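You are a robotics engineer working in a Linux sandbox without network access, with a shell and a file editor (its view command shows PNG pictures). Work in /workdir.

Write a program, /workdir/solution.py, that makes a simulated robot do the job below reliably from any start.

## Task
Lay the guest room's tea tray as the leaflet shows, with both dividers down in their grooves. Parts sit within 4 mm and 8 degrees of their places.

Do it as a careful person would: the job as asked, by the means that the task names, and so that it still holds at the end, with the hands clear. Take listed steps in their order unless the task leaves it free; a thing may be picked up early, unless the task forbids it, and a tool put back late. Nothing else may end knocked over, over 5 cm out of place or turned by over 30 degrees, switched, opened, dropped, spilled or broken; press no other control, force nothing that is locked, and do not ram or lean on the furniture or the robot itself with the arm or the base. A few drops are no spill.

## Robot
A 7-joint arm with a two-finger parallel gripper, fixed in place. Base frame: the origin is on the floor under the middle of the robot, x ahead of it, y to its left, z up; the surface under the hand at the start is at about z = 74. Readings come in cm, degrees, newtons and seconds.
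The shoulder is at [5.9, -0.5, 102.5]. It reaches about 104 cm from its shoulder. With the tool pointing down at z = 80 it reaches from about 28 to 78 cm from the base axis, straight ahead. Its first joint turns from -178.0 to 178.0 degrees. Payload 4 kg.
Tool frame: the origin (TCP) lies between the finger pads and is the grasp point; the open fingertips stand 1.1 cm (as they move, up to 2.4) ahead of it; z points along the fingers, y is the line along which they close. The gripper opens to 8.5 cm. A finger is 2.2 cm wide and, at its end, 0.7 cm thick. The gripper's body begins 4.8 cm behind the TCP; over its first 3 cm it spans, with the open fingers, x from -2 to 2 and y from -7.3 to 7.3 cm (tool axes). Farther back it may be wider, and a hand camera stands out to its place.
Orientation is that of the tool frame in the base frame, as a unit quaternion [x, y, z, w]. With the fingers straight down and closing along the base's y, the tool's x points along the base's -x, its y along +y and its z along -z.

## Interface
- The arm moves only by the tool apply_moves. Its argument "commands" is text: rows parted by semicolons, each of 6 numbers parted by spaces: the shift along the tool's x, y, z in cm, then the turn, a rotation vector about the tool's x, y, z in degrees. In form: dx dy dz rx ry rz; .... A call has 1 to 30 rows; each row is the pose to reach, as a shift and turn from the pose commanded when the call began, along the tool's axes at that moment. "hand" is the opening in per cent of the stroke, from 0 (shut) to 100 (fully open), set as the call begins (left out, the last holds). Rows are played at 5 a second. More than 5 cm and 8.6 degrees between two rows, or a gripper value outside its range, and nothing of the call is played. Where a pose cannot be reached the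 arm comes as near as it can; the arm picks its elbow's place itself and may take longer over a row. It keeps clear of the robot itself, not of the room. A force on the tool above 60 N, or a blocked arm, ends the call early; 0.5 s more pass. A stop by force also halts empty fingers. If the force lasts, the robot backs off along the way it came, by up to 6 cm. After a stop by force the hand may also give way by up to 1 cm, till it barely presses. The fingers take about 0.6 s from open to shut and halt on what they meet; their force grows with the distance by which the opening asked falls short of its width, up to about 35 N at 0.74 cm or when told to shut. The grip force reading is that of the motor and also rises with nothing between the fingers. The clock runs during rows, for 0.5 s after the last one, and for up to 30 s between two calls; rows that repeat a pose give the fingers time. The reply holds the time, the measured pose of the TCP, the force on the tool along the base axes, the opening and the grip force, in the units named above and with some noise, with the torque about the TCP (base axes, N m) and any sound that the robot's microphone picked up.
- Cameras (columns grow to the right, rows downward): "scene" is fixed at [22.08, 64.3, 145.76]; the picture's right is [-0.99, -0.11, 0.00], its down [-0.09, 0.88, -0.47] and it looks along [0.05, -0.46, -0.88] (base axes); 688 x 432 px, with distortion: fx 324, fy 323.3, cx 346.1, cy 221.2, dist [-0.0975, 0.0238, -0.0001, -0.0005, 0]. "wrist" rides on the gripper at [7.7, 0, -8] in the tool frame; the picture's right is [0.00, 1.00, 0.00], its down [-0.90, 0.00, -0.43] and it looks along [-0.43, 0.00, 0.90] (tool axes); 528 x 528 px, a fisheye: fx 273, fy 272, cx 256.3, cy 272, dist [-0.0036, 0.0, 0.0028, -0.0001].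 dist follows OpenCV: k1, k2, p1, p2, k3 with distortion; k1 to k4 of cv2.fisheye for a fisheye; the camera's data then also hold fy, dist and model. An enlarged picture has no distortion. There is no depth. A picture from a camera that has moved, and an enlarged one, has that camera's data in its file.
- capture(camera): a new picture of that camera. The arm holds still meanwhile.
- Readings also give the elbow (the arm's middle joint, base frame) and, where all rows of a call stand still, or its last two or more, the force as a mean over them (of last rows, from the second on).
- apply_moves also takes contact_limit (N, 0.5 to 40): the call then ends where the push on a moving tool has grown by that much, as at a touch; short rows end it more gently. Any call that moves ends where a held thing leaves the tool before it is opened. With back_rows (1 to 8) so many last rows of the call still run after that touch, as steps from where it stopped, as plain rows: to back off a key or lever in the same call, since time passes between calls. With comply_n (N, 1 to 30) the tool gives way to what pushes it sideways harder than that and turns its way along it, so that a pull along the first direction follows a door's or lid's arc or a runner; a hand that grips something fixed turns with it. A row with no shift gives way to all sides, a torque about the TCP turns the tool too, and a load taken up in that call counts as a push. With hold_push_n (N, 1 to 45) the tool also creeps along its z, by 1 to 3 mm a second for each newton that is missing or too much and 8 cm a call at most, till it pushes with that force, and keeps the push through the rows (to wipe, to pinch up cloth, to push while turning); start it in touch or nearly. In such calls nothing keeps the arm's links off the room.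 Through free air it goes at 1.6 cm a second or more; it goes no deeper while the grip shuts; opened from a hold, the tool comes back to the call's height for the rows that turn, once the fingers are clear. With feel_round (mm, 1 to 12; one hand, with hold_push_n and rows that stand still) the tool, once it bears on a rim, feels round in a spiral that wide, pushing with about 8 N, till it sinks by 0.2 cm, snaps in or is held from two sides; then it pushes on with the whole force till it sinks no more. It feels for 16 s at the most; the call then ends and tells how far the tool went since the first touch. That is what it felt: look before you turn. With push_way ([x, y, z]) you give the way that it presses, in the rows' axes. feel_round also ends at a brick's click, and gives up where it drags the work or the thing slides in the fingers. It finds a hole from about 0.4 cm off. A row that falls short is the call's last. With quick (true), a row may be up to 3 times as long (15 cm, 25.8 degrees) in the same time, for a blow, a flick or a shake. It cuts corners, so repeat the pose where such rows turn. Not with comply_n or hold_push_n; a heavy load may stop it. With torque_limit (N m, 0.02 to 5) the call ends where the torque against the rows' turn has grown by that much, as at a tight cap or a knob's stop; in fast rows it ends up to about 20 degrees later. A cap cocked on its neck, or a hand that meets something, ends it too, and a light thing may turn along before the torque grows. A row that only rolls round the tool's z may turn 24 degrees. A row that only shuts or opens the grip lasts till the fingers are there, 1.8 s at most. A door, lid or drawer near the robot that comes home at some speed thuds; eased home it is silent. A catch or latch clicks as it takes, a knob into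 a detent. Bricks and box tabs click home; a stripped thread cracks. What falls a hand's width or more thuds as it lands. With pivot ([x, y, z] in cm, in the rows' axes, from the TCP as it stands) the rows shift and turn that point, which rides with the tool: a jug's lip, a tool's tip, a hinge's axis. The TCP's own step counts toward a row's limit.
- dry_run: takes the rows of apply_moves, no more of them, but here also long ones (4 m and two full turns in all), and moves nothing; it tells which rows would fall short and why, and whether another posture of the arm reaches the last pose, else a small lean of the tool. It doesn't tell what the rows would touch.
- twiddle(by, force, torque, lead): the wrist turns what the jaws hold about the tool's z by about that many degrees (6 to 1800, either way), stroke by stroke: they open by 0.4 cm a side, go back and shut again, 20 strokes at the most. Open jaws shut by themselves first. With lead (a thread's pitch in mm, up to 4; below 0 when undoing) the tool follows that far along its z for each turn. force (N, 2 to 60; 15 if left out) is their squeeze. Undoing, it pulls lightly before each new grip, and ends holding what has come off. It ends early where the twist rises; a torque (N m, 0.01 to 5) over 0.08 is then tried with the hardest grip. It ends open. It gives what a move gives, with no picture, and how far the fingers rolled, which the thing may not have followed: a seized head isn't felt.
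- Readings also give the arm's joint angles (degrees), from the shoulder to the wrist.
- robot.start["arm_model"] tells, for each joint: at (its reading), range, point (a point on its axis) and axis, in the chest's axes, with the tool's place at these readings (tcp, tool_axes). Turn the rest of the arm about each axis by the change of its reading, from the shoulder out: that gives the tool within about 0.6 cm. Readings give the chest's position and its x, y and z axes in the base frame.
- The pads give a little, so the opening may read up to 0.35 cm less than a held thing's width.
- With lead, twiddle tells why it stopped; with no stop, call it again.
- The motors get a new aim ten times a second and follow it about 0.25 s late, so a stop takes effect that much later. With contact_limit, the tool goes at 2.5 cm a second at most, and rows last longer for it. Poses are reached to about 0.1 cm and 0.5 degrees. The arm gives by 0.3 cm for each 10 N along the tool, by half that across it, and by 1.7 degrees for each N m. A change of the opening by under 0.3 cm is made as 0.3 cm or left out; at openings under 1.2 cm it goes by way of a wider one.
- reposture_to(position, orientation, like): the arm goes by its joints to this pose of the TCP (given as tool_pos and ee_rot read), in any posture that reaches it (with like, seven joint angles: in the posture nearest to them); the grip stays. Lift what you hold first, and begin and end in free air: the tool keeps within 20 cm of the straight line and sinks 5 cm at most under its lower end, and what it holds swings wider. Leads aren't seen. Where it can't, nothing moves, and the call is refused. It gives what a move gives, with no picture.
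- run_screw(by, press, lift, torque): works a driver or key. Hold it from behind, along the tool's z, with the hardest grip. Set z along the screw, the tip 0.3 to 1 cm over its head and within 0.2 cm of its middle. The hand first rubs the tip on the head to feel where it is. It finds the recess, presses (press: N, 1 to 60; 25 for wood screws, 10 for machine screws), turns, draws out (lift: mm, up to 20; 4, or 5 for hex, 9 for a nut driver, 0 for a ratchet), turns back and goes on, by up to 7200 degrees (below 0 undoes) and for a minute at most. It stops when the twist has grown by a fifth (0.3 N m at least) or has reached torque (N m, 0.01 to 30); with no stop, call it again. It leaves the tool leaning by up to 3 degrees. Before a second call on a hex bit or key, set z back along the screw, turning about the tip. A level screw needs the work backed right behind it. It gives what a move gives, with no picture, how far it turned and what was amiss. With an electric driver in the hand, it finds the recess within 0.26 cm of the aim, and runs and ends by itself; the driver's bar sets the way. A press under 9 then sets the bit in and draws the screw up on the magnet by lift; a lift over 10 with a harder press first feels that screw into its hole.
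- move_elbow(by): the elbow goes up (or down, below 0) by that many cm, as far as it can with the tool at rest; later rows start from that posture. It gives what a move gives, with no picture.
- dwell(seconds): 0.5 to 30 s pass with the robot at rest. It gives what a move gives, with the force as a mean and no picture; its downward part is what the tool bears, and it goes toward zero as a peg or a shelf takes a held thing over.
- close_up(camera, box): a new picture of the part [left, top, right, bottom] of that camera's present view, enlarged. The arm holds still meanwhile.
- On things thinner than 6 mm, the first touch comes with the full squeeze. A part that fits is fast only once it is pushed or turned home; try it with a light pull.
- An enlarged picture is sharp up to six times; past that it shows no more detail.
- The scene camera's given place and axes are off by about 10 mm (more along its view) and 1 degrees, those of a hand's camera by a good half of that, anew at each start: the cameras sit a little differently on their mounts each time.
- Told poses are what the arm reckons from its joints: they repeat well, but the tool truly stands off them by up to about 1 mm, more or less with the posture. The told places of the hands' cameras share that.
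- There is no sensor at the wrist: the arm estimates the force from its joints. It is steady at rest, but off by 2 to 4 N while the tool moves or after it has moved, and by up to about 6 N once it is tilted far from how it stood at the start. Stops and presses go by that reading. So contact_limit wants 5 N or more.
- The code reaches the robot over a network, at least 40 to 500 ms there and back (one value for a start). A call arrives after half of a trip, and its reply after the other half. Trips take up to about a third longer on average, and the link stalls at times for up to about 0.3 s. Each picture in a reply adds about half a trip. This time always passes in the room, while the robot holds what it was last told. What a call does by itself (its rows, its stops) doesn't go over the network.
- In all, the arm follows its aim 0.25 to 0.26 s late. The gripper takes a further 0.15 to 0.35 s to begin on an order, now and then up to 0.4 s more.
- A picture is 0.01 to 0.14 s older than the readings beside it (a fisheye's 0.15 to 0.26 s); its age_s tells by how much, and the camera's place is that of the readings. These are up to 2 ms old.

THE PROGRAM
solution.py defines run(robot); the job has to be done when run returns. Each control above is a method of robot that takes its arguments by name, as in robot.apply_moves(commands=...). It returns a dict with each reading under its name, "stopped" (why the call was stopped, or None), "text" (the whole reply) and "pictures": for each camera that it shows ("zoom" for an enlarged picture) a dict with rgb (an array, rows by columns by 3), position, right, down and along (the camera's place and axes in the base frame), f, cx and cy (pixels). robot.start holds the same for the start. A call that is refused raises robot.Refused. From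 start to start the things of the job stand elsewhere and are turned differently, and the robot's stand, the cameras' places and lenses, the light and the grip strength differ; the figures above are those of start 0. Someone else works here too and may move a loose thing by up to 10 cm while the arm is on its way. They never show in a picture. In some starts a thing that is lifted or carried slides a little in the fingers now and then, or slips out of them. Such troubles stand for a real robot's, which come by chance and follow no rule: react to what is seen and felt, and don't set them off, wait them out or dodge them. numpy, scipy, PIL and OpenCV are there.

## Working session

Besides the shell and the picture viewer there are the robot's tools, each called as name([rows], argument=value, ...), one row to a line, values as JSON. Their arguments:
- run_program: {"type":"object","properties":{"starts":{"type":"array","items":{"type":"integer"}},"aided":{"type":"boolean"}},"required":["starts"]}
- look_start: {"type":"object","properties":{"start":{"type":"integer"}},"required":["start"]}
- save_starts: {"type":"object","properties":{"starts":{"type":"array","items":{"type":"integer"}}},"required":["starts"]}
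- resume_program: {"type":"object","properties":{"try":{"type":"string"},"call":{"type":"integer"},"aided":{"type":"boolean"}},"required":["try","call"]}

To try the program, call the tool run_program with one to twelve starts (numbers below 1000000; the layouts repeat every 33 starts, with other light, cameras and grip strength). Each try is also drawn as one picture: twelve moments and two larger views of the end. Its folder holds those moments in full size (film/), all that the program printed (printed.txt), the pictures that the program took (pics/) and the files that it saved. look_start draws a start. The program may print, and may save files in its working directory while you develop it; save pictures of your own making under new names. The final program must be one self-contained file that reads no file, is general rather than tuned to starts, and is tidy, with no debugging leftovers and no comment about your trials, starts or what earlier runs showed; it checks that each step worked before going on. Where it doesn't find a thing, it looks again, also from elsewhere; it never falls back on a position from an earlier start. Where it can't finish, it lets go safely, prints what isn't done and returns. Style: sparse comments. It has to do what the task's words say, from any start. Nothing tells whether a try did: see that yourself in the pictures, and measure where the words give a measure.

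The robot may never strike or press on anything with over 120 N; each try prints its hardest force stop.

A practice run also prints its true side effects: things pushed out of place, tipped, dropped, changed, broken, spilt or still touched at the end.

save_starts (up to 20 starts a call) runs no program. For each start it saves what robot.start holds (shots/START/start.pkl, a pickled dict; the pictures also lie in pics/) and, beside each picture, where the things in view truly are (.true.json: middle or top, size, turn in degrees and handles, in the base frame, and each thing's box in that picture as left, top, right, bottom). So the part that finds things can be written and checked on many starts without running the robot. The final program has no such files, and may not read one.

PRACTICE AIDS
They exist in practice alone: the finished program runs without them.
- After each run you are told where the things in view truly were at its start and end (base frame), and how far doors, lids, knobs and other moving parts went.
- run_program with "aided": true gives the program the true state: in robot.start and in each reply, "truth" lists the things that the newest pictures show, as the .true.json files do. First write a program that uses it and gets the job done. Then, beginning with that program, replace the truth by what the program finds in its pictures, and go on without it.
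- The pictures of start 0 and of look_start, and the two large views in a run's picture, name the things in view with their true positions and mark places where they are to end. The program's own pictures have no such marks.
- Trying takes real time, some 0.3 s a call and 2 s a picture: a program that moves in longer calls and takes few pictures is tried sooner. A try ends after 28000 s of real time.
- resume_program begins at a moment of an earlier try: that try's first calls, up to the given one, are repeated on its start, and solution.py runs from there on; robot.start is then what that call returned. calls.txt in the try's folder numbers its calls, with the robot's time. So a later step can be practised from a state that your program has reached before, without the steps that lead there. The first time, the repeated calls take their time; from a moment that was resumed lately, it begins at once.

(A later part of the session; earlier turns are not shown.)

```bash
cd /workdir && cat dev/p1_geometry.py dev/p2_shapes.py
```

```text
"""Lays the guest room's tea tray as its leaflet shows. Lengths are in cm, angles in degrees."""
import collections
import contextlib
import functools
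import itertools

import cv2
import numpy as np
from scipy.spatial.transform import Rotation

ALONG, ACROSS, UP = np.eye(3)
NONE = np.zeros(3)
DOWN = np.diag([1., -1., -1.])


# ---------------------------------------------------------------- geometry

def rot(axis, angle):
    return Rotation.from_euler(axis, angle, degrees=True).as_matrix()


def turn(vector):
    return Rotation.from_rotvec(vector, degrees=True).as_matrix()


def turn_of(R):
    return Rotation.from_matrix(R).as_rotvec(degrees=True)


def pose(p=(0, 0, 0), R=np.eye(3)):
    T = np.eye(4)
    T[:3, :3], T[:3, 3] = R, p
    return T


def inv(T):
    return pose(-T[:3, :3].T @ T[:3, 3], T[:3, :3].T)


def apply(T, points):
    return np.asarray(points, float) @ T[:3, :3].T + T[:3, 3]


def nudged(T, step):
    """T shifted and turned about its own origin, along the outer axes."""
    return pose(T[:3, 3] + step[:3], turn(step[3:]) @ T[:3, :3])


def raised(T, height):
    return pose(height * UP) @ T


def norm(v):
    return np.linalg.norm(v, axis=-1)


def unit(v):
    return v / (norm(v)[..., None] + 1e-9)


def wrap(angle):
    return (angle + 180) % 360 - 180


def angle_between(a, b):
    return np.degrees(np.arccos(np.clip(unit(a) @ unit(b), -1, 1)))


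def spread(low, high, step):
    return np.linspace(low, high, int(np.ceil((high - low) / step - 1e-6)) + 1)


def grid(*axes):
    return np.stack(np.meshgrid(*axes, indexing='ij'), -1).reshape(-1, len(axes))


class Solid:
    """A box with rounded upright edges; a full rounding makes it a cylinder."""

    def __init__(self, centre, size, rounding=0., R=np.eye(3)):
        self.pose, self.half, self.rounding = pose(centre, R), np.array(size) / 2, rounding

    def at(self, T):
        T = T @ self.pose
        return Solid(T[:3, 3], 2 * self.half, self.rounding, T[:3, :3])

    def distance(self, points):
        q = np.abs((points - self.pose[:3, 3]) @ self.pose[:3, :3]) - self.half
        x, y, z = q[..., 0] + self.rounding, q[..., 1] + self.rounding, q[..., 2]
        side = np.hypot(np.maximum(x, 0), np.maximum(y, 0)) + np.minimum(np.maximum(x, y), 0) - self.rounding
        return np.hypot(np.maximum(side, 0), np.maximum(z, 0)) + np.minimum(np.maximum(side, z), 0)

    def surface(self, step):
        points = grid(*[spread(-h, h, step) for h in self.half])
        points = points[(np.abs(points) > self.half - 1e-6).any(1)]
        if self.rounding:
            core = np.clip(points[:, :2], self.rounding - self.half[:2], self.half[:2] - self.rounding)
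            out = points[:, :2] - core
            points[:, :2] = core + unit(out) * np.minimum(norm(out), self.rounding)[:, None]
        return apply(self.pose, points)

    def hides(self, points, eye, grow=0.):
        """Whether the solid lies between the points and the eye."""
        start = apply(inv(self.pose), points)
        ray = apply(inv(self.pose), eye) - start + 1e-9
        a, b = (-self.half - grow - start) / ray, (self.half + grow - start) / ray
        near, far = np.minimum(a, b).max(1).clip(0), np.maximum(a, b).min(1).clip(None, 1)
        hit = near < far
        if self.rounding and hit.any():
            flat = ray[hit, :2]
            t = np.clip(-(start[hit, :2] * flat).sum(1) / (flat ** 2).sum(1), near[hit], far[hit])
            hit[hit] = self.distance(apply(self.pose, start[hit] + t[:, None] * ray[hit])) < grow
        return hit


def placed(solids, T):
    return [solid.at(T) for solid in solids]


def clearance(points, solids):
    return min((solid.distance(points).min() for solid in solids), default=99.)


def near(solids, point, radius):
    return [solid for solid in solids if solid.distance(point) < radius]


# ---------------------------------------------------------------- what the things look like
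# An edge sample is a row of five vectors: its point, its direction, the normals of the two faces
# that meet there, and the way from its brighter to its darker side (zero where that is open).

WHITE, GREEN, BROWN, YELLOW, RED, LID, WOOD, TRAY, BLUE = range(9)
# Hue, its tolerance, and the least and greatest saturation of each colour.
COLOURS = [(0, 360, -1, .17), (-148, 30, .2, 9), (-43, 28, .3, 9), (-85, 13, .16, 9), (-6, 15, .3, 9),
           (142, 25, .36, 9), (-64, 12, .25, 9), (-33, 25, .1, .6), (135, 30, .12, 9)]


def edge_rows(*columns):
    return np.stack(np.broadcast_arrays(*[np.asarray(c, float) for c in columns]), -2)


def line(a, b, face, other, darker=NONE, step=.3, trim=.2):
    a, b = np.array(a, float), np.array(b, float)
    along = unit(b - a)
    return edge_rows(a + spread(trim, norm(b - a) - trim, step)[:, None] * along, along, face, other, darker)


def circle(radius, step=.3):
    angles = spread(0, 2 * np.pi, step / radius)[:-1]
    return np.stack([np.cos(angles), np.sin(angles), 0 * angles], 1)


def ring(centre, radius, face, wall=0, darker=0, step=.3):
    out = circle(radius, step)
    return edge_rows(centre + radius * out, np.cross(UP, out), face, wall * out if wall else face, darker * out)


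def frame(centre, size, darker, step=.4, trim=.4):
    """The border of a level rectangle."""
    rows = []
    for axis, sign in itertools.product((0, 1), (-1, 1)):
        out, along = sign * np.eye(3)[axis], np.eye(3)[1 - axis] * size[1 - axis] / 2
        middle = centre + out * size[axis] / 2
        rows.append(line(middle - along, middle + along, UP, UP, darker * out, step, trim))
    return np.vstack(rows)


def box_edges(size, trim=.2):
    half, axes, rows = np.array(size) / 2, np.eye(3), []
    for i, a, b in itertools.product(range(3), (-1, 1), (-1, 1)):
        if size[i] > 1:
            face, other = a * axes[i - 1], b * axes[i - 2]
            middle = (face + other) * half
            rows.append(line(middle - axes[i] * half, middle + axes[i] * half, face, other, trim=trim))
    return np.vstack(rows)


def box_skin(size, step=.55):
    half, points, normals = np.array(size) / 2, [], []
    for i, sign in itertools.product(range(3), (-1, 1)):
        face = grid(*[[sign * h] if k == i else spread(min(.3 - h, 0), max(h - .3, 0), step)
                      for k, h in enumerate(half)])
        points.append(face)
        normals.append(np.tile(sign * np.eye(3)[i], (len(face), 1)))
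    return np.vstack(points), np.vstack(normals)


def band_edges(size, axis, limits, faces):
    """Both borders of a white band that crosses an axis of a box, on the given faces."""
    half, rows, across = np.array(size) / 2, [], np.eye(3)[axis]
    for face in np.array(faces, float):
        along = np.cross(face, across) * half
        for limit, sign in zip(limits, (-1, 1)):
            middle = face * half + limit * across
            rows.append(line(middle - along, middle + along, face, face, sign * across))
    return np.vstack(rows)


class Shape:
    """A thing's edges, colours and solids about its middle.

    Cones are rows of (r, z, r, z). Rests are the ways it can lie, each with the span of headings that
    look different; the first is the usual one. Alike are the turns that leave it the same. Holds are rows
    of (closing axis, width, the point between the pads, how far the fingertips pass it, cost). Rise is
    how far it has to move straight up to come free, squeeze how far under its width the fingers are sent,
    and cell the fineness with which it is searched for.
    """
    cones = ()
    rests = [(np.eye(3), 360)]
    alike = [np.eye(3), rot('z', 180)]
    rise, squeeze, cell = 2., .25, .2

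    def hull(self):
        return np.vstack([solid.surface(.6) for solid in self.solids])

    def levels(self):
        """One orientation for each side that it can lie on."""
        turns = [R @ alike for R, _ in self.rests for alike in self.alike]
        return list({tuple(R[2].round(2) + 0): R for R in turns}.values())

    @property
    def hiding(self):
        """The solids that can cover the thing's own edges."""
        return self.solids[:1] if self.cones else self.solids

    def outline(self, eye):
        sight = unit(eye - self.edges[:, 0])
        facing = np.maximum((self.edges[:, 2] * sight).sum(1), (self.edges[:, 3] * sight).sum(1))
        rows = [self.edges[facing > .18]]
        for r0, z0, r1, z1 in self.cones:
            seen_at = r0 + (r1 - r0) * (eye[2] - z0) / (z1 - z0)
            if abs(seen_at) < .7 * norm(eye[:2]):
                for sign in (-1, 1):
                    out = rot('z', sign * np.degrees(np.arccos(seen_at / norm(eye[:2])))) @ unit(eye * [1, 1, 0])
                    rows.append(line(r0 * out + z0 * UP, r1 * out + z1 * UP, NONE, NONE))
        return np.vstack(rows)


class Carton(Shape):
    size = (3.4, 4.6, 8.8)
    rests = [(np.eye(3), 180), (rot('y', 90), 360), (rot('x', 90), 360), (rot('x', 180), 180)]
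    holds = [(axis, width, z * UP, bite, cost + extra) for axis, width, cost in ((ACROSS, 4.6, 0), (ALONG, 3.4, 5))
             for z, bite, extra in ((2.5, 1.3, 0), (2.3, .6, 8), (0, 1.3, 10), (-2.3, .6, 20))]
    rise, squeeze = 5., .33

    def __init__(self, name, colour):
        self.name, self.colour = name, colour
        sides = [(1, 0, 0), (-1, 0, 0), (0, 1, 0), (0, -1, 0)]
        self.edges = np.vstack([box_edges(self.size), band_edges(self.size, 2, (.6, 3.62), sides),
                                band_edges(self.size, 1, (-.92, .92), [UP])])
        self.skin, self.normals = box_skin(self.size)
        y, z = self.skin[:, 1], self.skin[:, 2]
        self.paint = np.where(((z > .6) & (z < 3.62)) | ((z > 4.3) & (np.abs(y) < .92)), WHITE, colour)
        self.solids = [Solid(NONE, self.size)]


class Biscuit(Shape):
    name, size, colour = 'biscuit carton', (6.2, 3., 1.8), RED
    rests = [(np.eye(3), 360), (rot('x', 90), 360), (rot('y', 90), 360)]
    alike = Shape.alike + [rot('x', 180), rot('y', 180)]
    holds = [(axis, width, NONE, bite, cost + extra) for axis, width, cost in ((ACROSS, 3., 0), (ALONG, 6.2, 5), (UP, 1.8, 10))
             for bite, extra in ((.6, 0), (.25, 2), (-.1, 25))]

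    def __init__(self):
        self.edges = np.vstack([box_edges(self.size), band_edges(self.size, 0, (-.88, 2.75), [UP, (0, -1, 0)]),
                                band_edges(self.size, 0, (-2.75, .88), [(0, 1, 0), -UP])])
        self.skin, self.normals = box_skin(self.size)
        x = self.skin[:, 0] * np.where(self.normals @ [0, 1, -1] > 0, -1, 1)
        self.paint = np.where((x > -.88) & (x < 2.75), WHITE, RED)
        self.solids = [Solid(NONE, self.size)]


class Divider(Shape):
    name, size, colour = 'divider', (.4, 5.6, 5.), WOOD
    rests = [(rot('y', 90), 180)]
    alike = Biscuit.alike
    holds = [(ACROSS, 5.6, 1.9 * UP, .6, 0), (ACROSS, 5.6, -1.9 * UP, .6, 0),
             (ALONG, .4, 1.8 * UP, .9, 40), (ALONG, .4, -1.8 * UP, .9, 40)]
    rise = 5.

    def __init__(self):
        self.edges = box_edges(self.size, trim=.45)
        self.skin, self.normals = box_skin(self.size)
        self.paint = np.full(len(self.skin), WOOD)
        self.solids = [Solid(NONE, self.size[::-1], .4, rot('y', 90))]

    def outline(self, eye):
        rows = [super().outline(eye)]
        for corner, sign in itertools.product(grid([0], [-2.4, 2.4], [-2.1, 2.1]), (-1, 1)):
            out = sign * unit(np.cross(ALONG, eye - corner))
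            if (out * corner)[1:].min() > 0:
                rows.append(line(corner + .4 * out - .1 * ALONG, corner + .4 * out + .1 * ALONG, NONE, NONE, NONE, .07, 0))
        return np.vstack(rows)


class Pot(Shape):
    name, size, colour = 'milk pot', (3.8, 3.8, 2.5), LID
    cones = [(1.45, -1.25, 1.75, 1.1)]
    rests = [(np.eye(3), 1), (rot('y', 80), 360), (rot('y', 180), 1)]
    alike = [rot('z', a) for a in range(0, 360, 15)]
    holds = [(rot('z', a) @ ALONG, 3.8, 1.1 * UP, bite, cost) for a in range(0, 180, 15) for bite, cost in ((1.3, 0), (.6, 15))]

    def __init__(self):
        self.edges = np.vstack([ring(1.2 * UP, 1.91, UP, 1, step=.2), ring(-1.25 * UP, 1.45, -UP, 1)])
        lid = np.vstack([r * circle(r, .45) for r in (.6, 1.2, 1.6)]) + 1.25 * UP
        out = circle(1.6, .6)
        self.skin = np.vstack([lid, 1.5 * out - .7 * UP, 1.65 * out + .4 * UP, out - 1.25 * UP])
        self.normals = np.vstack([np.tile(UP, (len(lid), 1)), out, out, np.tile(-UP, (len(out), 1))])
        self.paint = np.where(np.arange(len(self.skin)) < len(lid), LID, WHITE)
        self.solids = [Solid(1.1 * UP, (3.8, 3.8, .3), 1.9), Solid(.4 * UP, (3.3, 3.3, 1.6), 1.65),
                       Solid(NONE, (2.9, 2.9, 2.5), 1.45)]


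class Cup(Shape):
    """The handle points along x."""
    name, size, colour = 'cup', (5.7, 5.7, 6.4), WHITE
    cones = [(2.7, -2.6, 2.87, 3.2)]
    rests = [(np.eye(3), 360), (rot('x', 90) @ rot('z', -25), 360), (rot('x', 90) @ rot('z', 205), 360)]
    alike = [np.eye(3)]
    holds = [(rot('z', a) @ ACROSS, 5.7, 2.2 * UP, 1.6, abs(a) / 4) for a in range(-60, 61, 15)]
    thickness = .52

    def __init__(self):
        self.edges = np.vstack([ring(3.2 * UP, 2.87, UP, 0, 1), ring(3.2 * UP, 2.55, UP, 0, -1),
                                ring(-2.95 * UP, 2.64, -UP, 1.8)])
        bend = np.radians(spread(-90, 90, 10))
        self.handle = np.array([(x, 0, -1.56) for x in (3.2, 3.5, 3.8)]
                               + [(4.08 + 1.85 * np.cos(a), 0, .29 + 1.85 * np.sin(a)) for a in bend]
                               + [(x, 0, 2.14) for x in (3.8, 3.5, 3.2)])
        out = circle(2.7, .6)
        self.skin = np.vstack([2.7 * out + 3.2 * UP, 2 * out + 3.2 * UP, out[::2] + 3.2 * UP, self.handle + .3 * UP])
        self.normals = np.tile(UP, (len(self.skin), 1))
        self.paint = np.full(len(self.skin), WHITE)
        self.solids = [Solid(.2 * UP, (5.6, 5.6, 6), 2.8), Solid(-2.9 * UP, (5.2, 5.2, .6), 2.6),
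                       Solid((4.2, 0, .29), (4.5, 4.7, 1.05), 2.2, rot('x', 90))]

    def outline(self, eye):
        sight = unit(eye - self.handle[12])
        along = unit(np.gradient(self.handle, axis=0))
        out = unit(np.cross(along, sight))
        ahead = unit([1, 0, 0] - sight[0] * sight)
        fan = np.array([turn(sight * a) @ ahead for a in (-60, -30, 0, 30, 60)])
        middles = np.vstack([self.handle, self.handle, np.tile(self.handle[(self.handle @ ahead).argmax()], (5, 1))])
        out = np.vstack([out, -out, fan])
        points = middles + self.thickness * out
        free = norm(np.cross(points[:, None] - self.handle, sight)).min(1) > self.thickness - .06
        handle = edge_rows(points, np.cross(out, sight), NONE, NONE, NONE)
        return np.vstack([super().outline(eye), handle[free]])


class Rack(Shape):
    """The dividers' stand, about the middle of its underside."""
    name, size, colour = 'rack', (6.9, 7.4, 2), WOOD
    rests = [(np.eye(3), 180)]

    def __init__(self):
        self.edges = np.vstack([frame(2 * UP, (6.85, 7.3), 0)] + [frame((x, 0, 5.6), (.4, 5.6), 0) for x in (-1.8, 1.8)])
        self.skin = grid(spread(-3, 3, .6), spread(-3.2, 3.2, .8), [2.])
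        self.normals, self.paint = np.tile(UP, (len(self.skin), 1)), np.full(len(self.skin), WOOD)
        self.solids = [Solid(UP, (6.9, 7.4, 2))]


class Tray(Shape):
    """Its origin is the middle of its underside; y points to the box."""
    name, size, colour = 'tray', (30, 20, 1.5), TRAY
    cell = .6

    def __init__(self):
        rows = [frame((0, 0, 1.5), (29.85, 19.83), 1, .6, 1.),
                frame((0, 5.8, 4.95), (16.43, 6.85), 1), frame((0, 5.8, 4.95), (15.53, 6.11), -1)]
        for side in (-1, 1):
            rows += [ring((9.8 * side, -4.8, 1.5), 3.1, UP, 0, -1, .4),
                     ring((12.4 * side, 5.8, 1.5), 1.82, UP, 0, -1, .4),
                     frame((2.4 * side, -5, 1.5), (3.6, 6.8), -1)]
        self.edges = np.vstack(rows)
        self.skin = grid(spread(-14, 14, 2), spread(-9, 9, 2), [1.5])
        self.normals, self.paint = np.tile(UP, (len(self.skin), 1)), np.full(len(self.skin), TRAY)
        self.solids = [Solid((0, 0, .75), self.size)]
        for side in (-1, 1):
            self.solids += [Solid((0, 5.8 + 3.2 * side, 2.5), (16.5, .6, 5)), Solid((7.95 * side, 5.8, 2.5), (.6, 7, 5))]


class Board(Shape):
    """Its origin is the middle of its top."""
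    name, size = 'board', (78, 34, .9)

    def __init__(self):
        self.edges = frame(NONE, self.size, 0, 1., 3.)
        self.solids = [Solid(-.45 * UP, self.size)]
```

```bash
cd /workdir && cat dev/p3_vision.py dev/p4_arm.py
```

```text
# ---------------------------------------------------------------- pictures

def camera_pose(picture):
    axes = np.stack([picture['right'], picture['down'], picture['along']], 1)
    return pose(picture['position'], Rotation.from_matrix(axes).as_matrix())


class View:
    """An enlarged, and so undistorted, picture of the hand's camera."""

    def __init__(self, picture, hand=()):
        self.image = picture['rgb'].astype(np.float32)
        self.told = self.pose = camera_pose(picture)
        self.f, self.centre = picture['f'], np.array([picture['cx'], picture['cy']])
        self.hand = list(hand)
        self.blurs = {}
        self.white = None

    @property
    def eye(self):
        return self.pose[:3, 3]

    def project(self, points):
        seen = apply(inv(self.pose), points)
        return seen[..., :2] / np.maximum(seen[..., 2:], .1) * self.f + self.centre

    def scale(self, points):
        """Pixels per cm."""
        return self.f / np.maximum((points - self.eye) @ self.pose[:3, 2], .1)

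    def shows(self, points, solids=()):
        pixels = self.project(points)
        ok = (pixels > 4).all(1) & (pixels < np.array(self.image.shape[1::-1]) - 5).all(1)
        for solid, grow in [(s, .15) for s in self.hand] + [(s, -.08) for s in solids]:
            if ok.any():
                ok[ok] = ~solid.hides(points[ok], self.eye, grow)
        return ok

    def blurred(self, sigma):
        level = max(0, round(2 * np.log2(sigma / .7)))
        if level not in self.blurs:
            self.blurs[level] = cv2.GaussianBlur(self.image, (0, 0), .7 * 2 ** (level / 2))
        return self.blurs[level]

    def balance(self, board_points=None):
        """Takes the picture's white point from the blue of the board."""
        if board_points is not None and len(board_points) > 20:
            blue = chroma(sample(self.blurred(2), self.project(board_points)[None])[0])
        else:
            rgb = self.blurred(2)[::5, ::5].reshape(-1, 3)
            blue = chroma(rgb[rgb.mean(1) >= min(60, rgb.mean())])
            warmth = blue @ [1, -1]
            blue = blue[warmth < np.percentile(warmth, 1) + .25]
        self.white = np.median(blue, 0) + [.17, -.18]

    def likeness(self, rgb, colour):
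        hue, tolerance, least, most = COLOURS[colour]
        tint = chroma(rgb) - self.white
        off = np.abs(wrap(np.degrees(np.arctan2(tint[..., 1], tint[..., 0])) - hue))
        depth = norm(tint)
        return (np.clip((tolerance - off) / 8 + .5, 0, 1) * np.clip((depth - least) / .1 + .5, 0, 1)
                * np.clip((most - depth) / .1 + .5, 0, 1)).astype(np.float32)


def chroma(rgb):
    return np.log((rgb[..., ::2] + 6) / (rgb[..., 1:2] + 6))


def sample(image, pixels):
    pixels = pixels.astype(np.float32)
    return cv2.remap(image, pixels[..., 0], pixels[..., 1], cv2.INTER_LINEAR)


def visible_edges(view, shape, T, solids):
    """The shape's edge points that the view shows, their normals in the picture, and which are polar."""
    edges = shape.outline(apply(inv(T), view.eye))
    edges = edges[view.shows(apply(T, edges[:, 0]), [s.at(T) for s in shape.hiding] + list(solids))]
    pixels = view.project(apply(T, edges[:, 0]))
    along = view.project(apply(T, edges[:, 0] + .01 * edges[:, 1])) - pixels
    normals = unit(along)[:, ::-1] * [1, -1]
    darker = view.project(apply(T, edges[:, 0] + .01 * edges[:, 4])) - pixels
    normals[(darker * normals).sum(1) < 0] *= -1
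    long_enough = norm(along) > .003 * view.scale(apply(T, edges[:, 0]))
    return edges[long_enough, 0], normals[long_enough], edges[long_enough, 4].any(1)


def visible_skin(view, shape, T, solids):
    facing = (unit(apply(inv(T), view.eye) - shape.skin) * shape.normals).sum(1)
    ok = (facing > .25) & view.shows(apply(T, shape.skin), solids)
    return apply(T, shape.skin[ok]), shape.paint[ok], facing[ok]


def find_edges(view, points, normals, polar, reach):
    """Searches across each edge point for a step in the picture. Gives its pixel and its contrast."""
    pixels = view.project(points)
    step = np.maximum(reach * view.scale(points) / 10, .35)
    ticks, each = np.arange(-12, 13), np.arange(len(points))
    profile = sample(view.blurred(np.median(step)),
                     pixels[:, None] + normals[:, None] * (ticks * step[:, None])[..., None])
    drop = profile[:, :-2] - profile[:, 2:]
    strength = np.where(polar[:, None], drop.sum(2) / 3 ** .5, norm(drop))
    peaks = (strength[:, 1:-1] >= strength[:, :-2]) & (strength[:, 1:-1] > strength[:, 2:])
    best = (peaks * np.sqrt(strength[:, 1:-1].clip(0)) * np.exp(-(ticks[2:-2] / 11) ** 2)).argmax(1)
    a, b, c = (strength[each, best + k] for k in range(3))
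    offset = (ticks[2:-2][best] + np.clip(.5 * (a - c) / np.minimum(a - 2 * b + c, -1e-6), -1, 1)) * step
    contrast = peaks[each, best] * b / np.minimum(step, 1.5) / (profile[each, best + 2].mean(1) + 40)
    return pixels + normals * offset[:, None], contrast


def match_edges(views, shape, T, solids, reach):
    matches = []
    for view in views:
        points, normals, polar = visible_edges(view, shape, T, solids)
        if len(points) > 3:
            found, contrast = find_edges(view, apply(T, points), normals, polar, reach)
            matches.append((view, points, normals, found, np.clip(contrast / .06 - .3, 0, 1)))
    return matches


def misfit(matches, T):
    return np.concatenate([((view.project(apply(T, points)) - found) * normals).sum(1) / view.scale(apply(T, points))
                           for view, points, normals, found, _ in matches])


def robust_step(residual, x, weights, sigma, spreads):
    """One outlier-proof Gauss-Newton step; x is drawn to zero with the given spreads."""
    r = residual(x)
    J = np.stack([(residual(x + 1e-4 * e) - r) / 1e-4 for e in np.eye(len(x))], 1)
    prior, dx = 1 / np.square(spreads), np.zeros(len(x))
    for widen in (2.5, 1.8, 1.3, 1, 1):
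        w = weights / (1 + ((r + J @ dx) / (sigma * widen)) ** 2) ** 2 / (2 * sigma) ** 2
        dx = -np.linalg.solve(J.T @ (w[:, None] * J) + np.diag(prior), J.T @ (w * r) + prior * x)
    return x + dx


def fit_pose(views, shape, start, solids=(), reaches=(.5, .4, .3, .2, .15), spreads=(1, 1, 1, 10, 10, 10),
             axes=np.eye(3)):
    """Draws the shape's edges onto those in the views. The spreads tell how far it may shift and turn."""
    def moved(x):
        return nudged(start, np.r_[axes @ x[:3], axes @ x[3:]])

    x = np.zeros(6)
    for reach in reaches:
        matches = match_edges(views, shape, moved(x), solids, reach)
        if matches:
            weights = np.concatenate([m[4] for m in matches])
            x = robust_step(lambda y: misfit(matches, moved(y)), x, weights, reach / 4, spreads)
    return moved(x)


def calibrate(views, tray_shape, tray):
    """Finds how the camera really sits on the hand, with the tray as the target. Gives both poses."""
    def place(x):
        mount = nudged(pose(), x[:6])
        for view in views:
            view.pose = view.told @ mount
        return mount, nudged(tray, x[6:])

    x = np.zeros(12)
    for reach in (1.6, 1.6, 1.2, 1.2, .8, .8, .5, .5, .3, .3, .2, .2):
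        matches = match_edges(views, tray_shape, place(x)[1], (), reach)
        weights = np.concatenate([m[4] for m in matches]) / 10
        x = robust_step(lambda y: misfit(matches, place(y)[1]), x, weights, reach / 4,
                        [1, 1, 1, 1, 1, 1, 5, 5, .03, .02, .02, 10])
    return place(x)


def edge_support(views, shape, T, solids=()):
    """The share of the visible edge points that the views confirm, and their number."""
    good = []
    for match in match_edges(views, shape, T, solids, .25):
        tolerance = .08 + 1.2 / match[0].scale(T[:3, 3])
        good.append(match[4] * np.exp(-(misfit([match], T) / tolerance) ** 2))
    count = sum(map(len, good))
    return (np.concatenate(good).sum() / (count + 5) if good else 0.), count


def colour_support(views, shape, T, solids=()):
    """How well the views show the shape's colours where they should be."""
    sums = np.zeros((len(COLOURS), 2))
    for view in views:
        points, paint, facing = visible_skin(view, shape, T, solids)
        for colour in set(paint):
            rgb = sample(view.blurred(1), view.project(points[paint == colour])[None])[0]
            sums[colour] += view.likeness(rgb, colour) @ facing[paint == colour], facing[paint == colour].sum()
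    sums[shape.colour] *= 3
    return sums[:, 0].sum() / (sums[:, 1].sum() + 1)


# ---------------------------------------------------------------- searching

class Plan:
    """A view laid out on a level plane: cells along the base's x and y about a centre."""

    def __init__(self, view, centre, cells, cell):
        self.view, self.centre, self.cells, self.cell = view, np.array(centre, float), cells, cell
        ticks = np.arange(-cells, cells + 1) * cell
        self.points = grid(ticks, ticks, [0.]).reshape(len(ticks), len(ticks), 3) + centre
        self.shown = view.shows(self.points.reshape(-1, 3)).reshape(len(ticks), -1)
        self.image = sample(view.blurred(max(.7, .5 * cell * view.scale(self.centre))), view.project(self.points))

    def cells_of(self, points):
        eye = self.view.eye
        on_plane = eye + (points - eye) * ((self.centre[2] - eye[2]) / (points[:, 2:] - eye[2]))
        return (on_plane - self.centre)[:, :2] / self.cell + self.cells

    def colours(self, colour):
        return self.view.likeness(self.image, colour) * self.shown

    def edges(self):
        """Edge strength for eight directions of the edge's normal."""
        gx, gy = (cv2.Sobel(self.image, -1, *order) / (self.image.mean(2, keepdims=True) + 40)
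                  for order in ((0, 1), (1, 0)))
        xx, yy, xy = (gx * gx).sum(2), (gy * gy).sum(2), (gx * gy).sum(2)
        power = xx + yy + 1e-6
        power_max = cv2.dilate(power, np.ones((3, 3), np.uint8))
        strength = np.clip(np.sqrt(power) / .6, 0, 1) * np.sqrt(power / power_max) * self.shown
        return np.array([strength * (((xx - yy) * np.cos(a) + 2 * xy * np.sin(a)) / power).clip(0) ** 2
                         for a in np.arange(8) * np.pi / 4], np.float32)


def smooth(layer, cells):
    return cv2.GaussianBlur(layer.astype(np.float32), (0, 0), cells)


def peaks(score, points, count, apart):
    """The points of the highest scores, no two of them close together."""
    found = []
    while len(found) < count and score.max() > .01:
        found.append(points[np.unravel_index(score.argmax(), score.shape)])
        score = score * (norm(points - found[-1]) > apart)
    return found


def tray_hints(view, centre):
    """Places where the tray's colour shows amid the board's."""
    plan = Plan(view, centre, 75, .8)
    return peaks(smooth(plan.colours(TRAY), 7) * smooth(plan.colours(BLUE), 16), plan.points, 2, 10)


def hints(views, shape, centre, radius, likely, count):
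    """Places about the centre where a patch of the shape's colour shows, or for a cup its rim."""
    cell = .3
    height = 6.4 if shape.colour == WHITE else min(.7 * shape.size[2], 4.5)
    plans = [Plan(view, centre + height * UP, int(radius / cell), cell) for view in views]
    seen = np.maximum(sum(plan.shown for plan in plans), 1)
    disc = cv2.getStructuringElement(cv2.MORPH_ELLIPSE, (31, 31))
    patches = 0
    for plan in plans:
        colour = smooth(plan.colours(shape.colour), 1.5)
        patches += (colour - cv2.dilate(cv2.morphologyEx(colour, cv2.MORPH_OPEN, disc), disc[::3, ::3])).clip(0)
    score = smooth(patches / seen, 5)
    if shape.colour == WHITE:
        edges, out = sum(plan.edges() for plan in plans) / seen, circle(2.75)
        bins = np.round(np.arctan2(out[:, 1], out[:, 0]) * 8 / np.pi).astype(int) % 8
        score = .25 * score + np.mean([np.roll(edges[b], -np.round(o[:2] * 2.8 / cell).astype(int), (0, 1))
                                       for b, o in zip(bins, out)], 0)
    elif WHITE in shape.paint:
        score *= .5 + smooth(sum(plan.colours(WHITE) for plan in plans) / seen, 5)
    return peaks(score * likely(plans[0].points), plans[0].points, count, 3.5)


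def sweep(views, shape, start, span, solids):
    """Tries all headings and small shifts about the start pose. Gives the two likeliest poses."""
    shifts, top = 14, apply(start, shape.skin)[:, 2].max()
    headings = np.arange(0, span, 5 if shape.cell > .3 else 10)
    poses = [nudged(start, np.array([0, 0, 0, 0, 0, h])) for h in headings]
    sums = np.zeros((2, len(poses), 2 * shifts + 1, 2 * shifts + 1))
    counts = np.full((2, len(poses), 1, 1), 10.)
    cells = shifts + int((norm(shape.hull).max() + 3) / shape.cell)
    for view in views:
        plan = Plan(view, [*start[:2, 3], top], cells, shape.cell)
        paints = sorted(set(shape.paint))
        layers = plan.edges(), np.array([plan.colours(c) * (.5 + .5 * (c == shape.colour)) for c in paints])
        windows = [np.lib.stride_tricks.sliding_window_view(m, sums.shape[2:], (1, 2)) for m in layers]
        for k, T in enumerate(poses):
            edges = shape.outline(apply(inv(T), view.eye))[::2]
            edges = edges[view.shows(apply(T, edges[:, 0]), [s.at(T) for s in shape.hiding] + solids)]
            at = plan.cells_of(apply(T, edges[:, 0]))
            along = plan.cells_of(apply(T, edges[:, 0] + .01 * edges[:, 1])) - at
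            bins = np.round(np.arctan2(along[:, 0], -along[:, 1]) * 8 / np.pi).astype(int) % 8
            skin, paint, _ = (a[::2] for a in visible_skin(view, shape, T, solids))
            for m, (layer, cell) in enumerate([(bins, at), (np.searchsorted(paints, paint), plan.cells_of(skin))]):
                cell = np.round(cell).astype(int) - shifts
                ok = ((cell >= 0) & (cell < windows[m].shape[1])).all(1)
                sums[m, k] += windows[m][layer[ok], cell[ok, 0], cell[ok, 1]].sum(0)
                counts[m, k] += ok.sum()
    score = sums[0] / counts[0] + .35 * sums[1] / counts[1]
    found = []
    for _ in range(min(2, len(poses))):
        k, i, j = np.unravel_index(score.argmax(), score.shape)
        found.append((score[k, i, j], pose([(i - shifts) * shape.cell, (j - shifts) * shape.cell, 0]) @ poses[k]))
        score[np.abs(wrap((headings - headings[k]) * 360 / span)) < 50] = 0
    return found


# ---------------------------------------------------------------- the arm

OPEN = 8.5
UPPER_ARM, FOREARM, WRIST_TO_TCP = 42.1, 31.4, 31.
REACH = 72.3
HOUSINGS = [Solid((0, 0, -23), (8, 8, 26.4), 4), Solid((8.1, 0, -9.5), (3.4, 2.8, 3.2)),
            Solid((-4, 0, -10), (2.4, 4, 3.7)), Solid((5.7, 0, -14.8), (4.6, 9.2, 2.8))]


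class Trouble(Exception):
    """A step did not work; the part has to be looked for and tried again."""


def tip_ahead(opening):
    return np.sqrt(5.715 ** 2 - (opening / 2 - .49) ** 2) - 3.25


def finger_solids(opening):
    def link(a, b, width):
        way = np.subtract(b, a)
        return Solid((0, *np.add(a, b) / 2), (width, 1.3, norm(way) + 1), R=rot('x', -np.degrees(np.arctan2(*way))))

    half, tip = opening / 2, tip_ahead(opening)
    finger = [Solid((0, half + .375, tip - 1.9), (2.2, .75, 3.8)), Solid((0, half + .65, tip - 2.3), (1.5, 1.3, 3.4)),
              Solid((0, half + 1.55, tip - 5), (2.8, 3.1, 2)),
              link((5.5 + .17 * half, -7 - .4 * half), (half + 2.5, tip - 5.1), 2.8),
              link((1.3, -7.7), (half + .8, tip - 4.7), 3.9)]
    return finger + [s.at(pose(R=rot('z', 180))) for s in finger] + [Solid((0, 0, -7.4), (4, 7, 5.2))]


@functools.lru_cache(None)
def hand_points(opening):
    return np.vstack([s.surface(1.1) for s in finger_solids(opening)[:2] + finger_solids(opening)[5:7]]
                     + [s.surface(2) for s in finger_solids(opening) + HOUSINGS[1:]] + [HOUSINGS[0].surface(3.5)])


def heading_and_lean(T):
    """Splits a tool's orientation into a heading about the upright and a lean that follows it."""
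    z, w = Rotation.from_matrix(T[:3, :3] @ DOWN).as_quat()[2:]
    heading = 2 * np.degrees(np.arctan2(z, w))
    return heading, turn_of(T[:3, :3] @ DOWN @ rot('z', -heading))


def backed(T, distance):
    return T @ pose(-distance * UP)


class Arm:
    def __init__(self, robot):
        self.robot, self.reading = robot, robot.start
        joints = robot.start['arm_model']['point']
        self.shoulder = np.array([*joints[0][:2], joints[1][2]]) + robot.start['chest position']
        self.lens = robot.start['pictures']['wrist']
        self.camera = inv(self.pose) @ camera_pose(self.lens)
        self.mount = pose()

    @property
    def pose(self):
        return pose(self.reading['tool_pos'], Rotation.from_quat(self.reading['ee_rot']).as_matrix())

    @property
    def opening(self):
        return self.reading['opening']

    @property
    def squeezes(self):
        return self.reading['gripper_force'] > 3 and self.opening > .05

    def bearing(self, point):
        return np.degrees(np.arctan2(*(point - self.shoulder)[1::-1]))

    def wrist(self, T):
        return T[:3, 3] - WRIST_TO_TCP * T[:3, 2]

    def twist(self, T):
        """About what the last joint reads at this pose."""
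        return wrap(heading_and_lean(T)[0] - self.bearing(self.wrist(T)))

    def reaches(self, T, limit=REACH):
        way = self.wrist(T) - self.shoulder
        span = norm(way)
        if not 28 < span < limit or norm(way[:2]) < 18:
            return False
        slope = np.arcsin(way[2] / span) - np.arccos((span ** 2 + FOREARM ** 2 - UPPER_ARM ** 2) / (2 * span * FOREARM))
        return angle_between(np.r_[unit(way[:2]) * np.cos(slope), np.sin(slope)], T[:3, 2]) < 112

    def eased(self, T, limit=REACH):
        """The pose, leaned about the TCP as far as it takes to reach it."""
        way = (T[:3, 3] - self.shoulder) * [1, 1, 0]
        axis = np.cross(unit(way), UP) * np.sign(norm(way) - 45)
        leaned = (nudged(T, np.r_[NONE, angle * axis]) for angle in range(60))
        return next((G for G in leaned if self.reaches(G, limit)), T)

    def way_to(self, goal, pace=4.4):
        """Poses on the straight line to the goal, turning the way that the last joint allows."""
        here = self.pose
        (first, lean), (_, last_lean) = heading_and_lean(here), heading_and_lean(goal)
        wound = self.bearing(self.wrist(here)) + self.reading['joint angles'][6]
        first, last = wound + wrap(first - wound), self.bearing(self.wrist(goal)) + self.twist(goal)
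        turning = np.hypot(last - first, norm(last_lean - lean)) + min(abs(last - first), norm(last_lean - lean)) / 2
        count = int(max(norm(goal[:3, 3] - here[:3, 3]) / pace, turning / min(8, 3 * pace))) + 1
        return [pose(here[:3, 3] + t * (goal[:3, 3] - here[:3, 3]),
                     turn(lean + t * (last_lean - lean)) @ rot('z', first + t * (last - first)) @ DOWN)
                for t in np.arange(1, count + 1) / count]

    def follow(self, poses, pace=4.5, **options):
        """Moves through the poses by at most pace a row. Gives why the arm stopped early, if it did."""
        dense = [self.pose]
        for goal in poses:
            last = dense[-1]
            step = np.r_[goal[:3, 3] - last[:3, 3], turn_of(goal[:3, :3] @ last[:3, :3].T)]
            count = int(max(norm(step[:3]) / pace, norm(step[3:]) / 8.1)) + 1
            dense += [nudged(last, step * k / count) for k in range(1, count + 1)]
        dense = dense[1:]
        while dense:
            rows = [inv(self.pose) @ T for T in dense[:29]]
            text = '; '.join(' '.join(f'{v:.3f}' for v in (*T[:3, 3], *turn_of(T[:3, :3]))) for T in rows + rows[-1:])
            try:
                self.reading = self.robot.apply_moves(commands=text, **options)
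            except self.robot.Refused as refusal:
                raise Trouble(f'a move was refused: {refusal}')
            if self.reading['stopped']:
                return self.reading['stopped']
            dense = dense[29:]
        return None

    def move(self, poses, pace=4.5, **options):
        stopped = self.follow(poses, pace, **options)
        if stopped or norm(self.pose[:3, 3] - poses[-1][:3, 3]) > .6:
            raise Trouble(f'the arm stopped short: {stopped or "out of reach"}')

    def grip(self, opening):
        hand = float(np.clip(100 * opening / OPEN, 0, 100))
        self.reading = self.robot.apply_moves(commands='0 0 0 0 0 0', hand=round(hand, 1))

    def look(self, centre, radius):
        """An enlarged picture of what lies within the radius of a point."""
        seen = apply(inv(self.pose @ self.camera @ self.mount), centre)
        pixel = self.lens['f'] * np.arctan2(norm(seen[:2]), seen[2]) * unit(seen[:2]) + [self.lens['cx'], self.lens['cy']]
        half = max(self.lens['f'] * np.arctan(radius / norm(seen)), 44)
        size = np.array(self.lens['rgb'].shape[1::-1])
        pixel = np.clip(pixel, half, size - half)
        reply = self.robot.close_up(camera='wrist', box=[int(v) for v in (*(pixel - half), *(pixel + half))])
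        view = View(reply['pictures']['zoom'], [s.at(self.pose) for s in finger_solids(self.opening)])
        view.pose = view.told @ self.mount
        return view
```

```bash
cd /workdir && cat dev/p5_room.py
```

```text
# ---------------------------------------------------------------- what is known of the room

TABLE = 74.
TOP = TABLE + Board.size[2]
TRAY_SHAPE, BOARD, RACK, DIVIDER, POT, BISCUIT, CUP = Tray(), Board(), Rack(), Divider(), Pot(), Biscuit(), Cup()
TEA, COFFEE, SUGAR = Carton('tea carton', GREEN), Carton('coffee carton', BROWN), Carton('sugar carton', YELLOW)


def resting(shape, R, point, floor):
    return pose([*point[:2], floor - (shape.hull @ R[2]).min()], R)


def offset(shape, T, goal):
    """How far a thing is from a goal: the shift and the least turn."""
    turns = [norm(turn_of(T[:3, :3] @ R @ goal[:3, :3].T)) for R in shape.alike]
    return norm(T[:3, 3] - goal[:3, 3]), angle_between(T[:3, 2], goal[:3, 2]) if shape is POT else min(turns)


class Slot:
    """A part's place in the tray's frame. Depth is how far it sinks below the rim around it."""

    def __init__(self, name, shape, x, y, floor, rim, heading=0):
        self.name, self.shape, self.depth = name, shape, rim - floor
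        self.pose = resting(shape, rot('z', heading), (x, y), floor)

    def holds(self, T):
        off = T[:3, 3] - self.pose[:3, 3]
        return norm(off[:2]) < .26 and abs(off[2]) < .33 and offset(self.shape, T, self.pose)[1] < 4.5


# In the leaflet's order.
SLOTS = [Slot('left divider', DIVIDER, -2.6, 5.8, 2, 5), Slot('right divider', DIVIDER, 2.6, 5.8, 2, 5),
         Slot('tea carton', TEA, -5.2, 5.8, 2, 7), Slot('coffee carton', COFFEE, 0, 5.8, 2, 7),
         Slot('sugar carton', SUGAR, 5.2, 5.8, 2, 7),
         Slot('left milk pot', POT, -12.4, 5.8, .8, 1.5), Slot('right milk pot', POT, 12.4, 5.8, .8, 1.5),
         Slot('left biscuit carton', BISCUIT, -2.4, -5, 1, 1.5, 90),
         Slot('right biscuit carton', BISCUIT, 2.4, -5, 1, 1.5, 90),
         Slot('left cup', CUP, -9.8, -4.8, 1.1, 1.5, 180), Slot('right cup', CUP, 9.8, -4.8, 1.1, 1.5)]


class Part:
    """Its pose is None while it is held or lost; it was last seen at last_seen."""

    def __init__(self, shape):
        self.shape, self.pose, self.last_seen, self.slot = shape, None, None, None

    def lose(self, point=None):
        self.last_seen = self.pose[:3, 3] if point is None else point
        self.pose = self.slot = None


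class Room:
    def __init__(self):
        self.tray = self.board = self.rack = None
        self.parts = [Part(slot.shape) for slot in SLOTS]

    def floors(self):
        floors = [Solid((0, 0, TABLE - 5), (400, 400, 10))]
        for shape, T in ((BOARD, self.board), (TRAY_SHAPE, self.tray), (RACK, self.rack)):
            floors += placed(shape.solids[:1], T) if T is not None else []
        return floors

    def part_solids(self, but=None):
        return [s for p in self.parts if p is not but and p.pose is not None for s in placed(p.shape.solids, p.pose)]

    def things(self, but=None):
        """What stands up from the floors. The space behind the board is left to the leaflet."""
        if self.board is None:
            return []
        leaflet = Solid((-4, 0, 0), (50, 10, 32)).at(pose((0, 31, 10.5), rot('x', -30)))
        return placed(TRAY_SHAPE.solids[1:], self.tray) + [leaflet.at(self.board)] + self.part_solids(but)

    def hiding(self, point, but=None):
        return near(self.floors()[2:] + placed(TRAY_SHAPE.solids[1:], self.tray) + self.part_solids(but), point, 13)

    def floors_at(self, point, doubt=1.2):
        """The heights on which a thing at about this point may lie."""
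        around = np.vstack([NONE, doubt * circle(1, 1)]) + point * [1, 1, 0]
        tops = [(s.pose[2, 3] + s.half[2], s) for s in self.floors()]
        return set(np.max([np.where(s.distance(around + top * UP) < .01, top, 0) for top, s in tops], 0))

    def goal(self, slot):
        return self.tray @ slot.pose

    def seats(self):
        """Where a divider can stand."""
        rack = [self.rack @ pose((x, 0, 3.1)) for x in (-1.8, 1.8)] if self.rack is not None else []
        return rack + [self.goal(slot) for slot in SLOTS if slot.shape is DIVIDER]

    def loose(self, shape):
        return [p for p in self.parts if p.shape is shape and p.slot is None and p.pose is not None]

    def missing(self):
        return [slot for slot in SLOTS if all(part.slot is not slot for part in self.parts)]

    def free_spots(self, shoulder, but):
        """The emptiest places on the board that are easy to reach."""
        spots = apply(self.board, grid(spread(-33, 33, 2), spread(-11, 11, 2), [1.]))
        room = np.min([solid.distance(spots) for solid in self.floors()[2:] + self.things(but)], 0)
        score = np.minimum(room, 11) - .12 * np.abs(norm((spots - shoulder)[:, :2]) - 52)
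        return peaks(np.where(room > 5, score + 10, 0), spots, 2, 20)


class Eyes:
    """Finds the tray and the parts with the hand's camera, and keeps the room up to date."""

    def __init__(self, arm, room, planner):
        self.arm, self.room, self.planner = arm, room, planner

    def view(self, centre, side, height, radius, ahead=1., lean=0):
        """Looks at a point from above, with the camera turned by side from straight outward."""
        for lean in range(lean, 50, 4):
            R = rot('z', self.arm.bearing(centre)) @ rot('y', -lean) @ rot('z', side) @ DOWN
            goal = pose(centre - R @ [ahead, 0, height], R)
            if self.arm.reaches(goal, REACH - 2):
                break
        self.arm.move(self.planner.route(goal))
        return self.look(centre, radius)

    def look(self, centre, radius):
        view = self.arm.look(centre, radius)
        if self.room.board is None:
            view.balance()
        else:
            points = apply(self.room.board, grid(spread(-38, 38, 1.5), spread(-16, 16, 1.5), [0.]))
            view.balance(points[view.shows(points, self.room.floors()[2:] + self.room.things())])
        return view

    def sides(self):
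        """Two sides to look from, the nearer first."""
        first = 90 if self.arm.reading['joint angles'][6] > 0 else -90
        return first, -first

    def spot_tray(self, view, centre):
        for hint in tray_hints(view, centre):
            start = sweep([view], TRAY_SHAPE, pose(hint), 360, [])[0][1]
            T = fit_pose([view], TRAY_SHAPE, start, (), (1.5, 1.2, 1, .7, .5, .4), (2, 2, 2, .1, .1, 5))
            if edge_support([view], TRAY_SHAPE, T)[0] > .45:
                return pose([*T[:2, 3], TOP], rot('z', turn_of(T[:3, :3])[2]))
        return None

    def tray_guesses(self):
        here = self.arm.pose[:3, 3] * [1, 1, 0] + TOP * UP
        yield self.spot_tray(self.look(apply(self.arm.pose, (4, 0, 30)), 45), here)
        for swing in (0, 30, -30, 60, -60, 90, -90):
            centre = self.arm.shoulder * [1, 1, 0] + rot('z', self.arm.bearing(here) + swing) @ [52, 0, TOP]
            yield self.spot_tray(self.view(centre, 90, 36, 36, 6), centre)

    def set_up(self):
        """Finds the tray, calibrates the camera on it, and finds the board, the rack and the parts."""
        room = self.room
        for guess in self.tray_guesses():
            if guess is None:
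                continue
            views = [self.view(apply(guess, UP), side, height, 15, ahead, lean) for side, height, ahead, lean
                     in ((135, 24, 5, 0), (45, 15, 3, 0), (0, 24, 5, 20), (-45, 20, 7, 0), (-135, 16, 4, 0))]
            mount, tray = calibrate(views, TRAY_SHAPE, guess)
            if edge_support(views, TRAY_SHAPE, tray)[0] > .5:
                break
        else:
            raise Trouble('the tray was not found')
        self.arm.mount, room.tray, room.board = mount, tray, tray @ pose((0, -2.5, 0))
        wide = self.overview(-90)
        self.arm.mount, room.tray = calibrate(views + wide, TRAY_SHAPE, tray)
        room.board = fit_pose(wide, BOARD, room.board, room.floors()[2:], (3, 2, 1.2, .7, .4), (3, 3, .01, .01, .01, 3))
        self.search_all(wide)

    def overview(self, side):
        centres = list(apply(self.room.board, [(x, 0, 2) for x in (-31, 0, 31)]))
        if norm(centres[0] - self.arm.pose[:3, 3]) > norm(centres[2] - self.arm.pose[:3, 3]):
            centres.reverse()
        return [self.view(centre, side, 27, 22, 2) for centre in centres]

    def lost(self):
        return [part for part in self.room.parts if part.pose is None]

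    def search_all(self, views):
        """Searches the whole board, from more sides while something is missing."""
        centre = self.room.board[:3, 3]
        for side in (None, 90, 0):
            if side is not None:
                views = views + self.overview(side)
            if self.room.rack is None:
                self.room.rack = self.search(RACK, views, centre, 45)
            for part in self.lost():
                part.pose = self.search(part.shape, views, centre, 54)
            if not self.lost():
                break

    def find_lost(self, needed):
        """Looks for newly lost parts where they were last seen, then everywhere; so too for a needed shape."""
        fresh = [part for part in self.lost() if part.last_seen is not None]
        for part in fresh:
            views, centre, part.last_seen = [], np.array([*part.last_seen[:2], TOP]), None
            for side in self.sides():
                if part.pose is None:
                    views.append(self.view(centre + 2 * UP, side, 22, 18))
                    self.follow_tray(views)
                    part.pose = self.search(part.shape, views, centre, 18)
        if any(part.pose is None for part in fresh) or not self.room.loose(needed):
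            views = self.overview(-90)
            self.follow_tray(views)
            self.search_all(views)

    def likely(self, points):
        """How likely a part that is looked for lies at each point."""
        points = points * [1, 1, 0] + (TOP + .5) * UP
        floors = self.room.floors()
        weight = np.clip(1 - floors[1].distance(points) / 20, 0, 1)
        for solid in floors[2:]:
            weight *= np.where(solid.distance(points) < 1.5, .5, 1)
        for solid in self.room.part_solids():
            weight *= solid.distance(points * [1, 1, 0] + solid.pose[2, 3] * UP) > .5
        return weight

    def search(self, shape, views, centre, radius):
        """The pose of a thing of this shape that is not yet accounted for, or None."""
        room, best, found = self.room, .8, None
        for showing, T in self.guesses(shape, views, centre, radius):
            hiding = room.hiding(T[:3, 3])
            T = self.settle(shape, showing, T, hiding)
            edges, colours = edge_support(showing, shape, T, hiding)[0], colour_support(showing, shape, T, hiding)
            score = edges + .5 * min(colours, .7)
            if score > best and edges > .55 and colours > .25 and clearance(T[None, :3, 3], room.part_solids()) > .5:
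                best, found = score, T
            elif best > 1.08:
                break
        return found

    def guesses(self, shape, views, centre, radius):
        """Poses that are worth a closer look, the likeliest first, each with the views that show it."""
        room = self.room
        for lift, seat in itertools.product((0, .7, 1.4, 2.1, 2.8), room.seats() if shape is DIVIDER else ()):
            yield views, raised(seat, lift)
        places = hints(views, shape, centre, radius, self.likely, 6)
        for (R, span), hint in itertools.product(shape.rests, places):
            for floor in room.floors_at(hint, 2):
                start = resting(shape, R, hint, floor)
                showing = [view for view in views if view.shows(start[None, :3, 3])[0]]
                for _, T in sweep(showing, shape, start, span, room.hiding(hint)) if showing else ():
                    yield showing, T

    def settle(self, shape, views, start, hiding):
        """Fits a thing that lies about. Where it sits in a seat or lies level, it is set exactly so."""
        T = fit_pose(views, shape, start, hiding, (.6, .5, .4, .3, .2, .15), (1, 1, .4, 7, 7, 10))
        starts = [(resting(shape, nudged(T, np.r_[NONE, np.degrees(np.cross(T[:3, :3] @ R[2], UP))])[:3, :3], T[:3, 3], floor),
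                   (1, 1, .01, .01, .01, 10))
                  for R in shape.levels for floor in self.room.floors_at(T[:3, 3], .8) if T[2, :3] @ R[2] > .99]
        if shape is DIVIDER:
            starts += [(seat @ pose(R=R), (.05, .05, .02, .2, .2, .3)) for seat in self.room.seats() for R in shape.alike]
        best = edge_support(views, shape, T, hiding)[0] - .05, T
        for level, spreads in starts:
            if norm(level[:3, 3] - T[:3, 3]) < 1.1 and norm(turn_of(level[:3, :3] @ T[:3, :3].T)) < 9:
                level = fit_pose(views, shape, level, hiding, (.4, .3, .2, .15), spreads)
                best = max(best, (edge_support(views, shape, level, hiding)[0], level), key=lambda fit: fit[0])
        return best[1]

    def refit(self, part, views):
        """Renews a part's pose from views that show it. It is lost where the last does not confirm it."""
        hiding = self.room.hiding(part.pose[:3, 3], part)
        T = self.settle(part.shape, views, part.pose, hiding)
        if edge_support(views[-1:], part.shape, T, hiding)[0] < .5:
            part.lose()
        else:
            part.pose = T
        return part.pose is not None

    def check_loose(self, view):
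        """Makes sure that the loose parts in a view still lie where they were."""
        for part in self.room.parts:
            if part.pose is not None and part.slot is None:
                points = apply(part.pose, part.shape.hull)
                if view.shows(points, self.room.hiding(part.pose[:3, 3], part)).mean() > .75:
                    self.refit(part, [view])

    def tray_in(self, views, hiding=(), reaches=(.4, .3, .2, .15)):
        """The tray's pose as these views show it, or None where they show that it is not there."""
        hiding = self.room.part_solids() + list(hiding)
        T = fit_pose(views, TRAY_SHAPE, self.room.tray, hiding, reaches, (.3, .3, .01, .01, .01, .4))
        support, count = edge_support(views, TRAY_SHAPE, T, hiding)
        return self.room.tray if count < 25 else T if support > .35 else None

    def follow_tray(self, views):
        """Finds the tray again if the views show that it was moved; the parts on it went along."""
        room = self.room
        tray = self.tray_in(views, reaches=(.8, .5, .3, .2))
        if tray is not None and norm(tray[:3, 3] - room.tray[:3, 3]) < .45:
            return
        views = [self.view(apply(room.tray, UP), side, 28, 26, 3) for side in self.sides()]
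        guesses = (self.spot_tray(view, room.tray[:3, 3]) for view in views)
        guess = next((guess for guess in guesses if guess is not None), room.tray)
        tray = fit_pose(views, TRAY_SHAPE, guess, (), (.8, .5, .3, .2), (1, 1, .01, .01, .01, 3))
        if edge_support(views, TRAY_SHAPE, tray)[0] < .35:
            raise Trouble('the tray was not found again')
        for part in room.parts:
            if part.slot is not None:
                part.pose = tray @ inv(room.tray) @ part.pose
        room.tray = tray

    def inspect(self, part, slot):
        """Measures a part against its slot from two sides, and counts it as laid where it sits well."""
        room, shape, goal = self.room, part.shape, self.room.goal(slot)
        side = np.clip(self.arm.twist(self.arm.pose), -100, 100)
        views = [self.view(goal[:3, 3], s, 14, 8, -2.5) for s in (side, side - np.copysign(110, side))]
        hiding = room.hiding(goal[:3, 3], part)
        fits = [fit_pose(views, shape, start, hiding, (.5, .4, .3, .2, .15, .1), (.3, .3, .3, 5, 5, 5))
                for start in (part.pose, goal)]
        support, part.pose = max(((edge_support(views, shape, T, hiding)[0], T) for T in fits), key=lambda fit: fit[0])
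        part.slot = None
        tray = self.tray_in(views)
        if support < .5:
            part.lose()
        elif tray is not None and slot.holds(inv(tray) @ part.pose):
            part.slot = slot

    def review(self):
        """Looks over the laid tray, and inspects again whatever does not seem to sit as it did."""
        room = self.room
        views = [self.view(apply(room.tray, (x, 0, 4)), side, 19, 13) for x, side in ((-7, 70), (0, 0), (7, -70))]
        self.follow_tray(views)
        tray = self.tray_in(views)
        for part in room.parts:
            if part.slot is not None:
                hiding = room.hiding(part.pose[:3, 3], part)
                T = fit_pose(views, part.shape, part.pose, hiding, (.4, .3, .2, .15), (.3, .3, .05, 1, 1, 5))
                if tray is None or edge_support(views, part.shape, T, hiding)[0] < .45 or not part.slot.holds(inv(tray) @ T):
                    self.inspect(part, part.slot)
```

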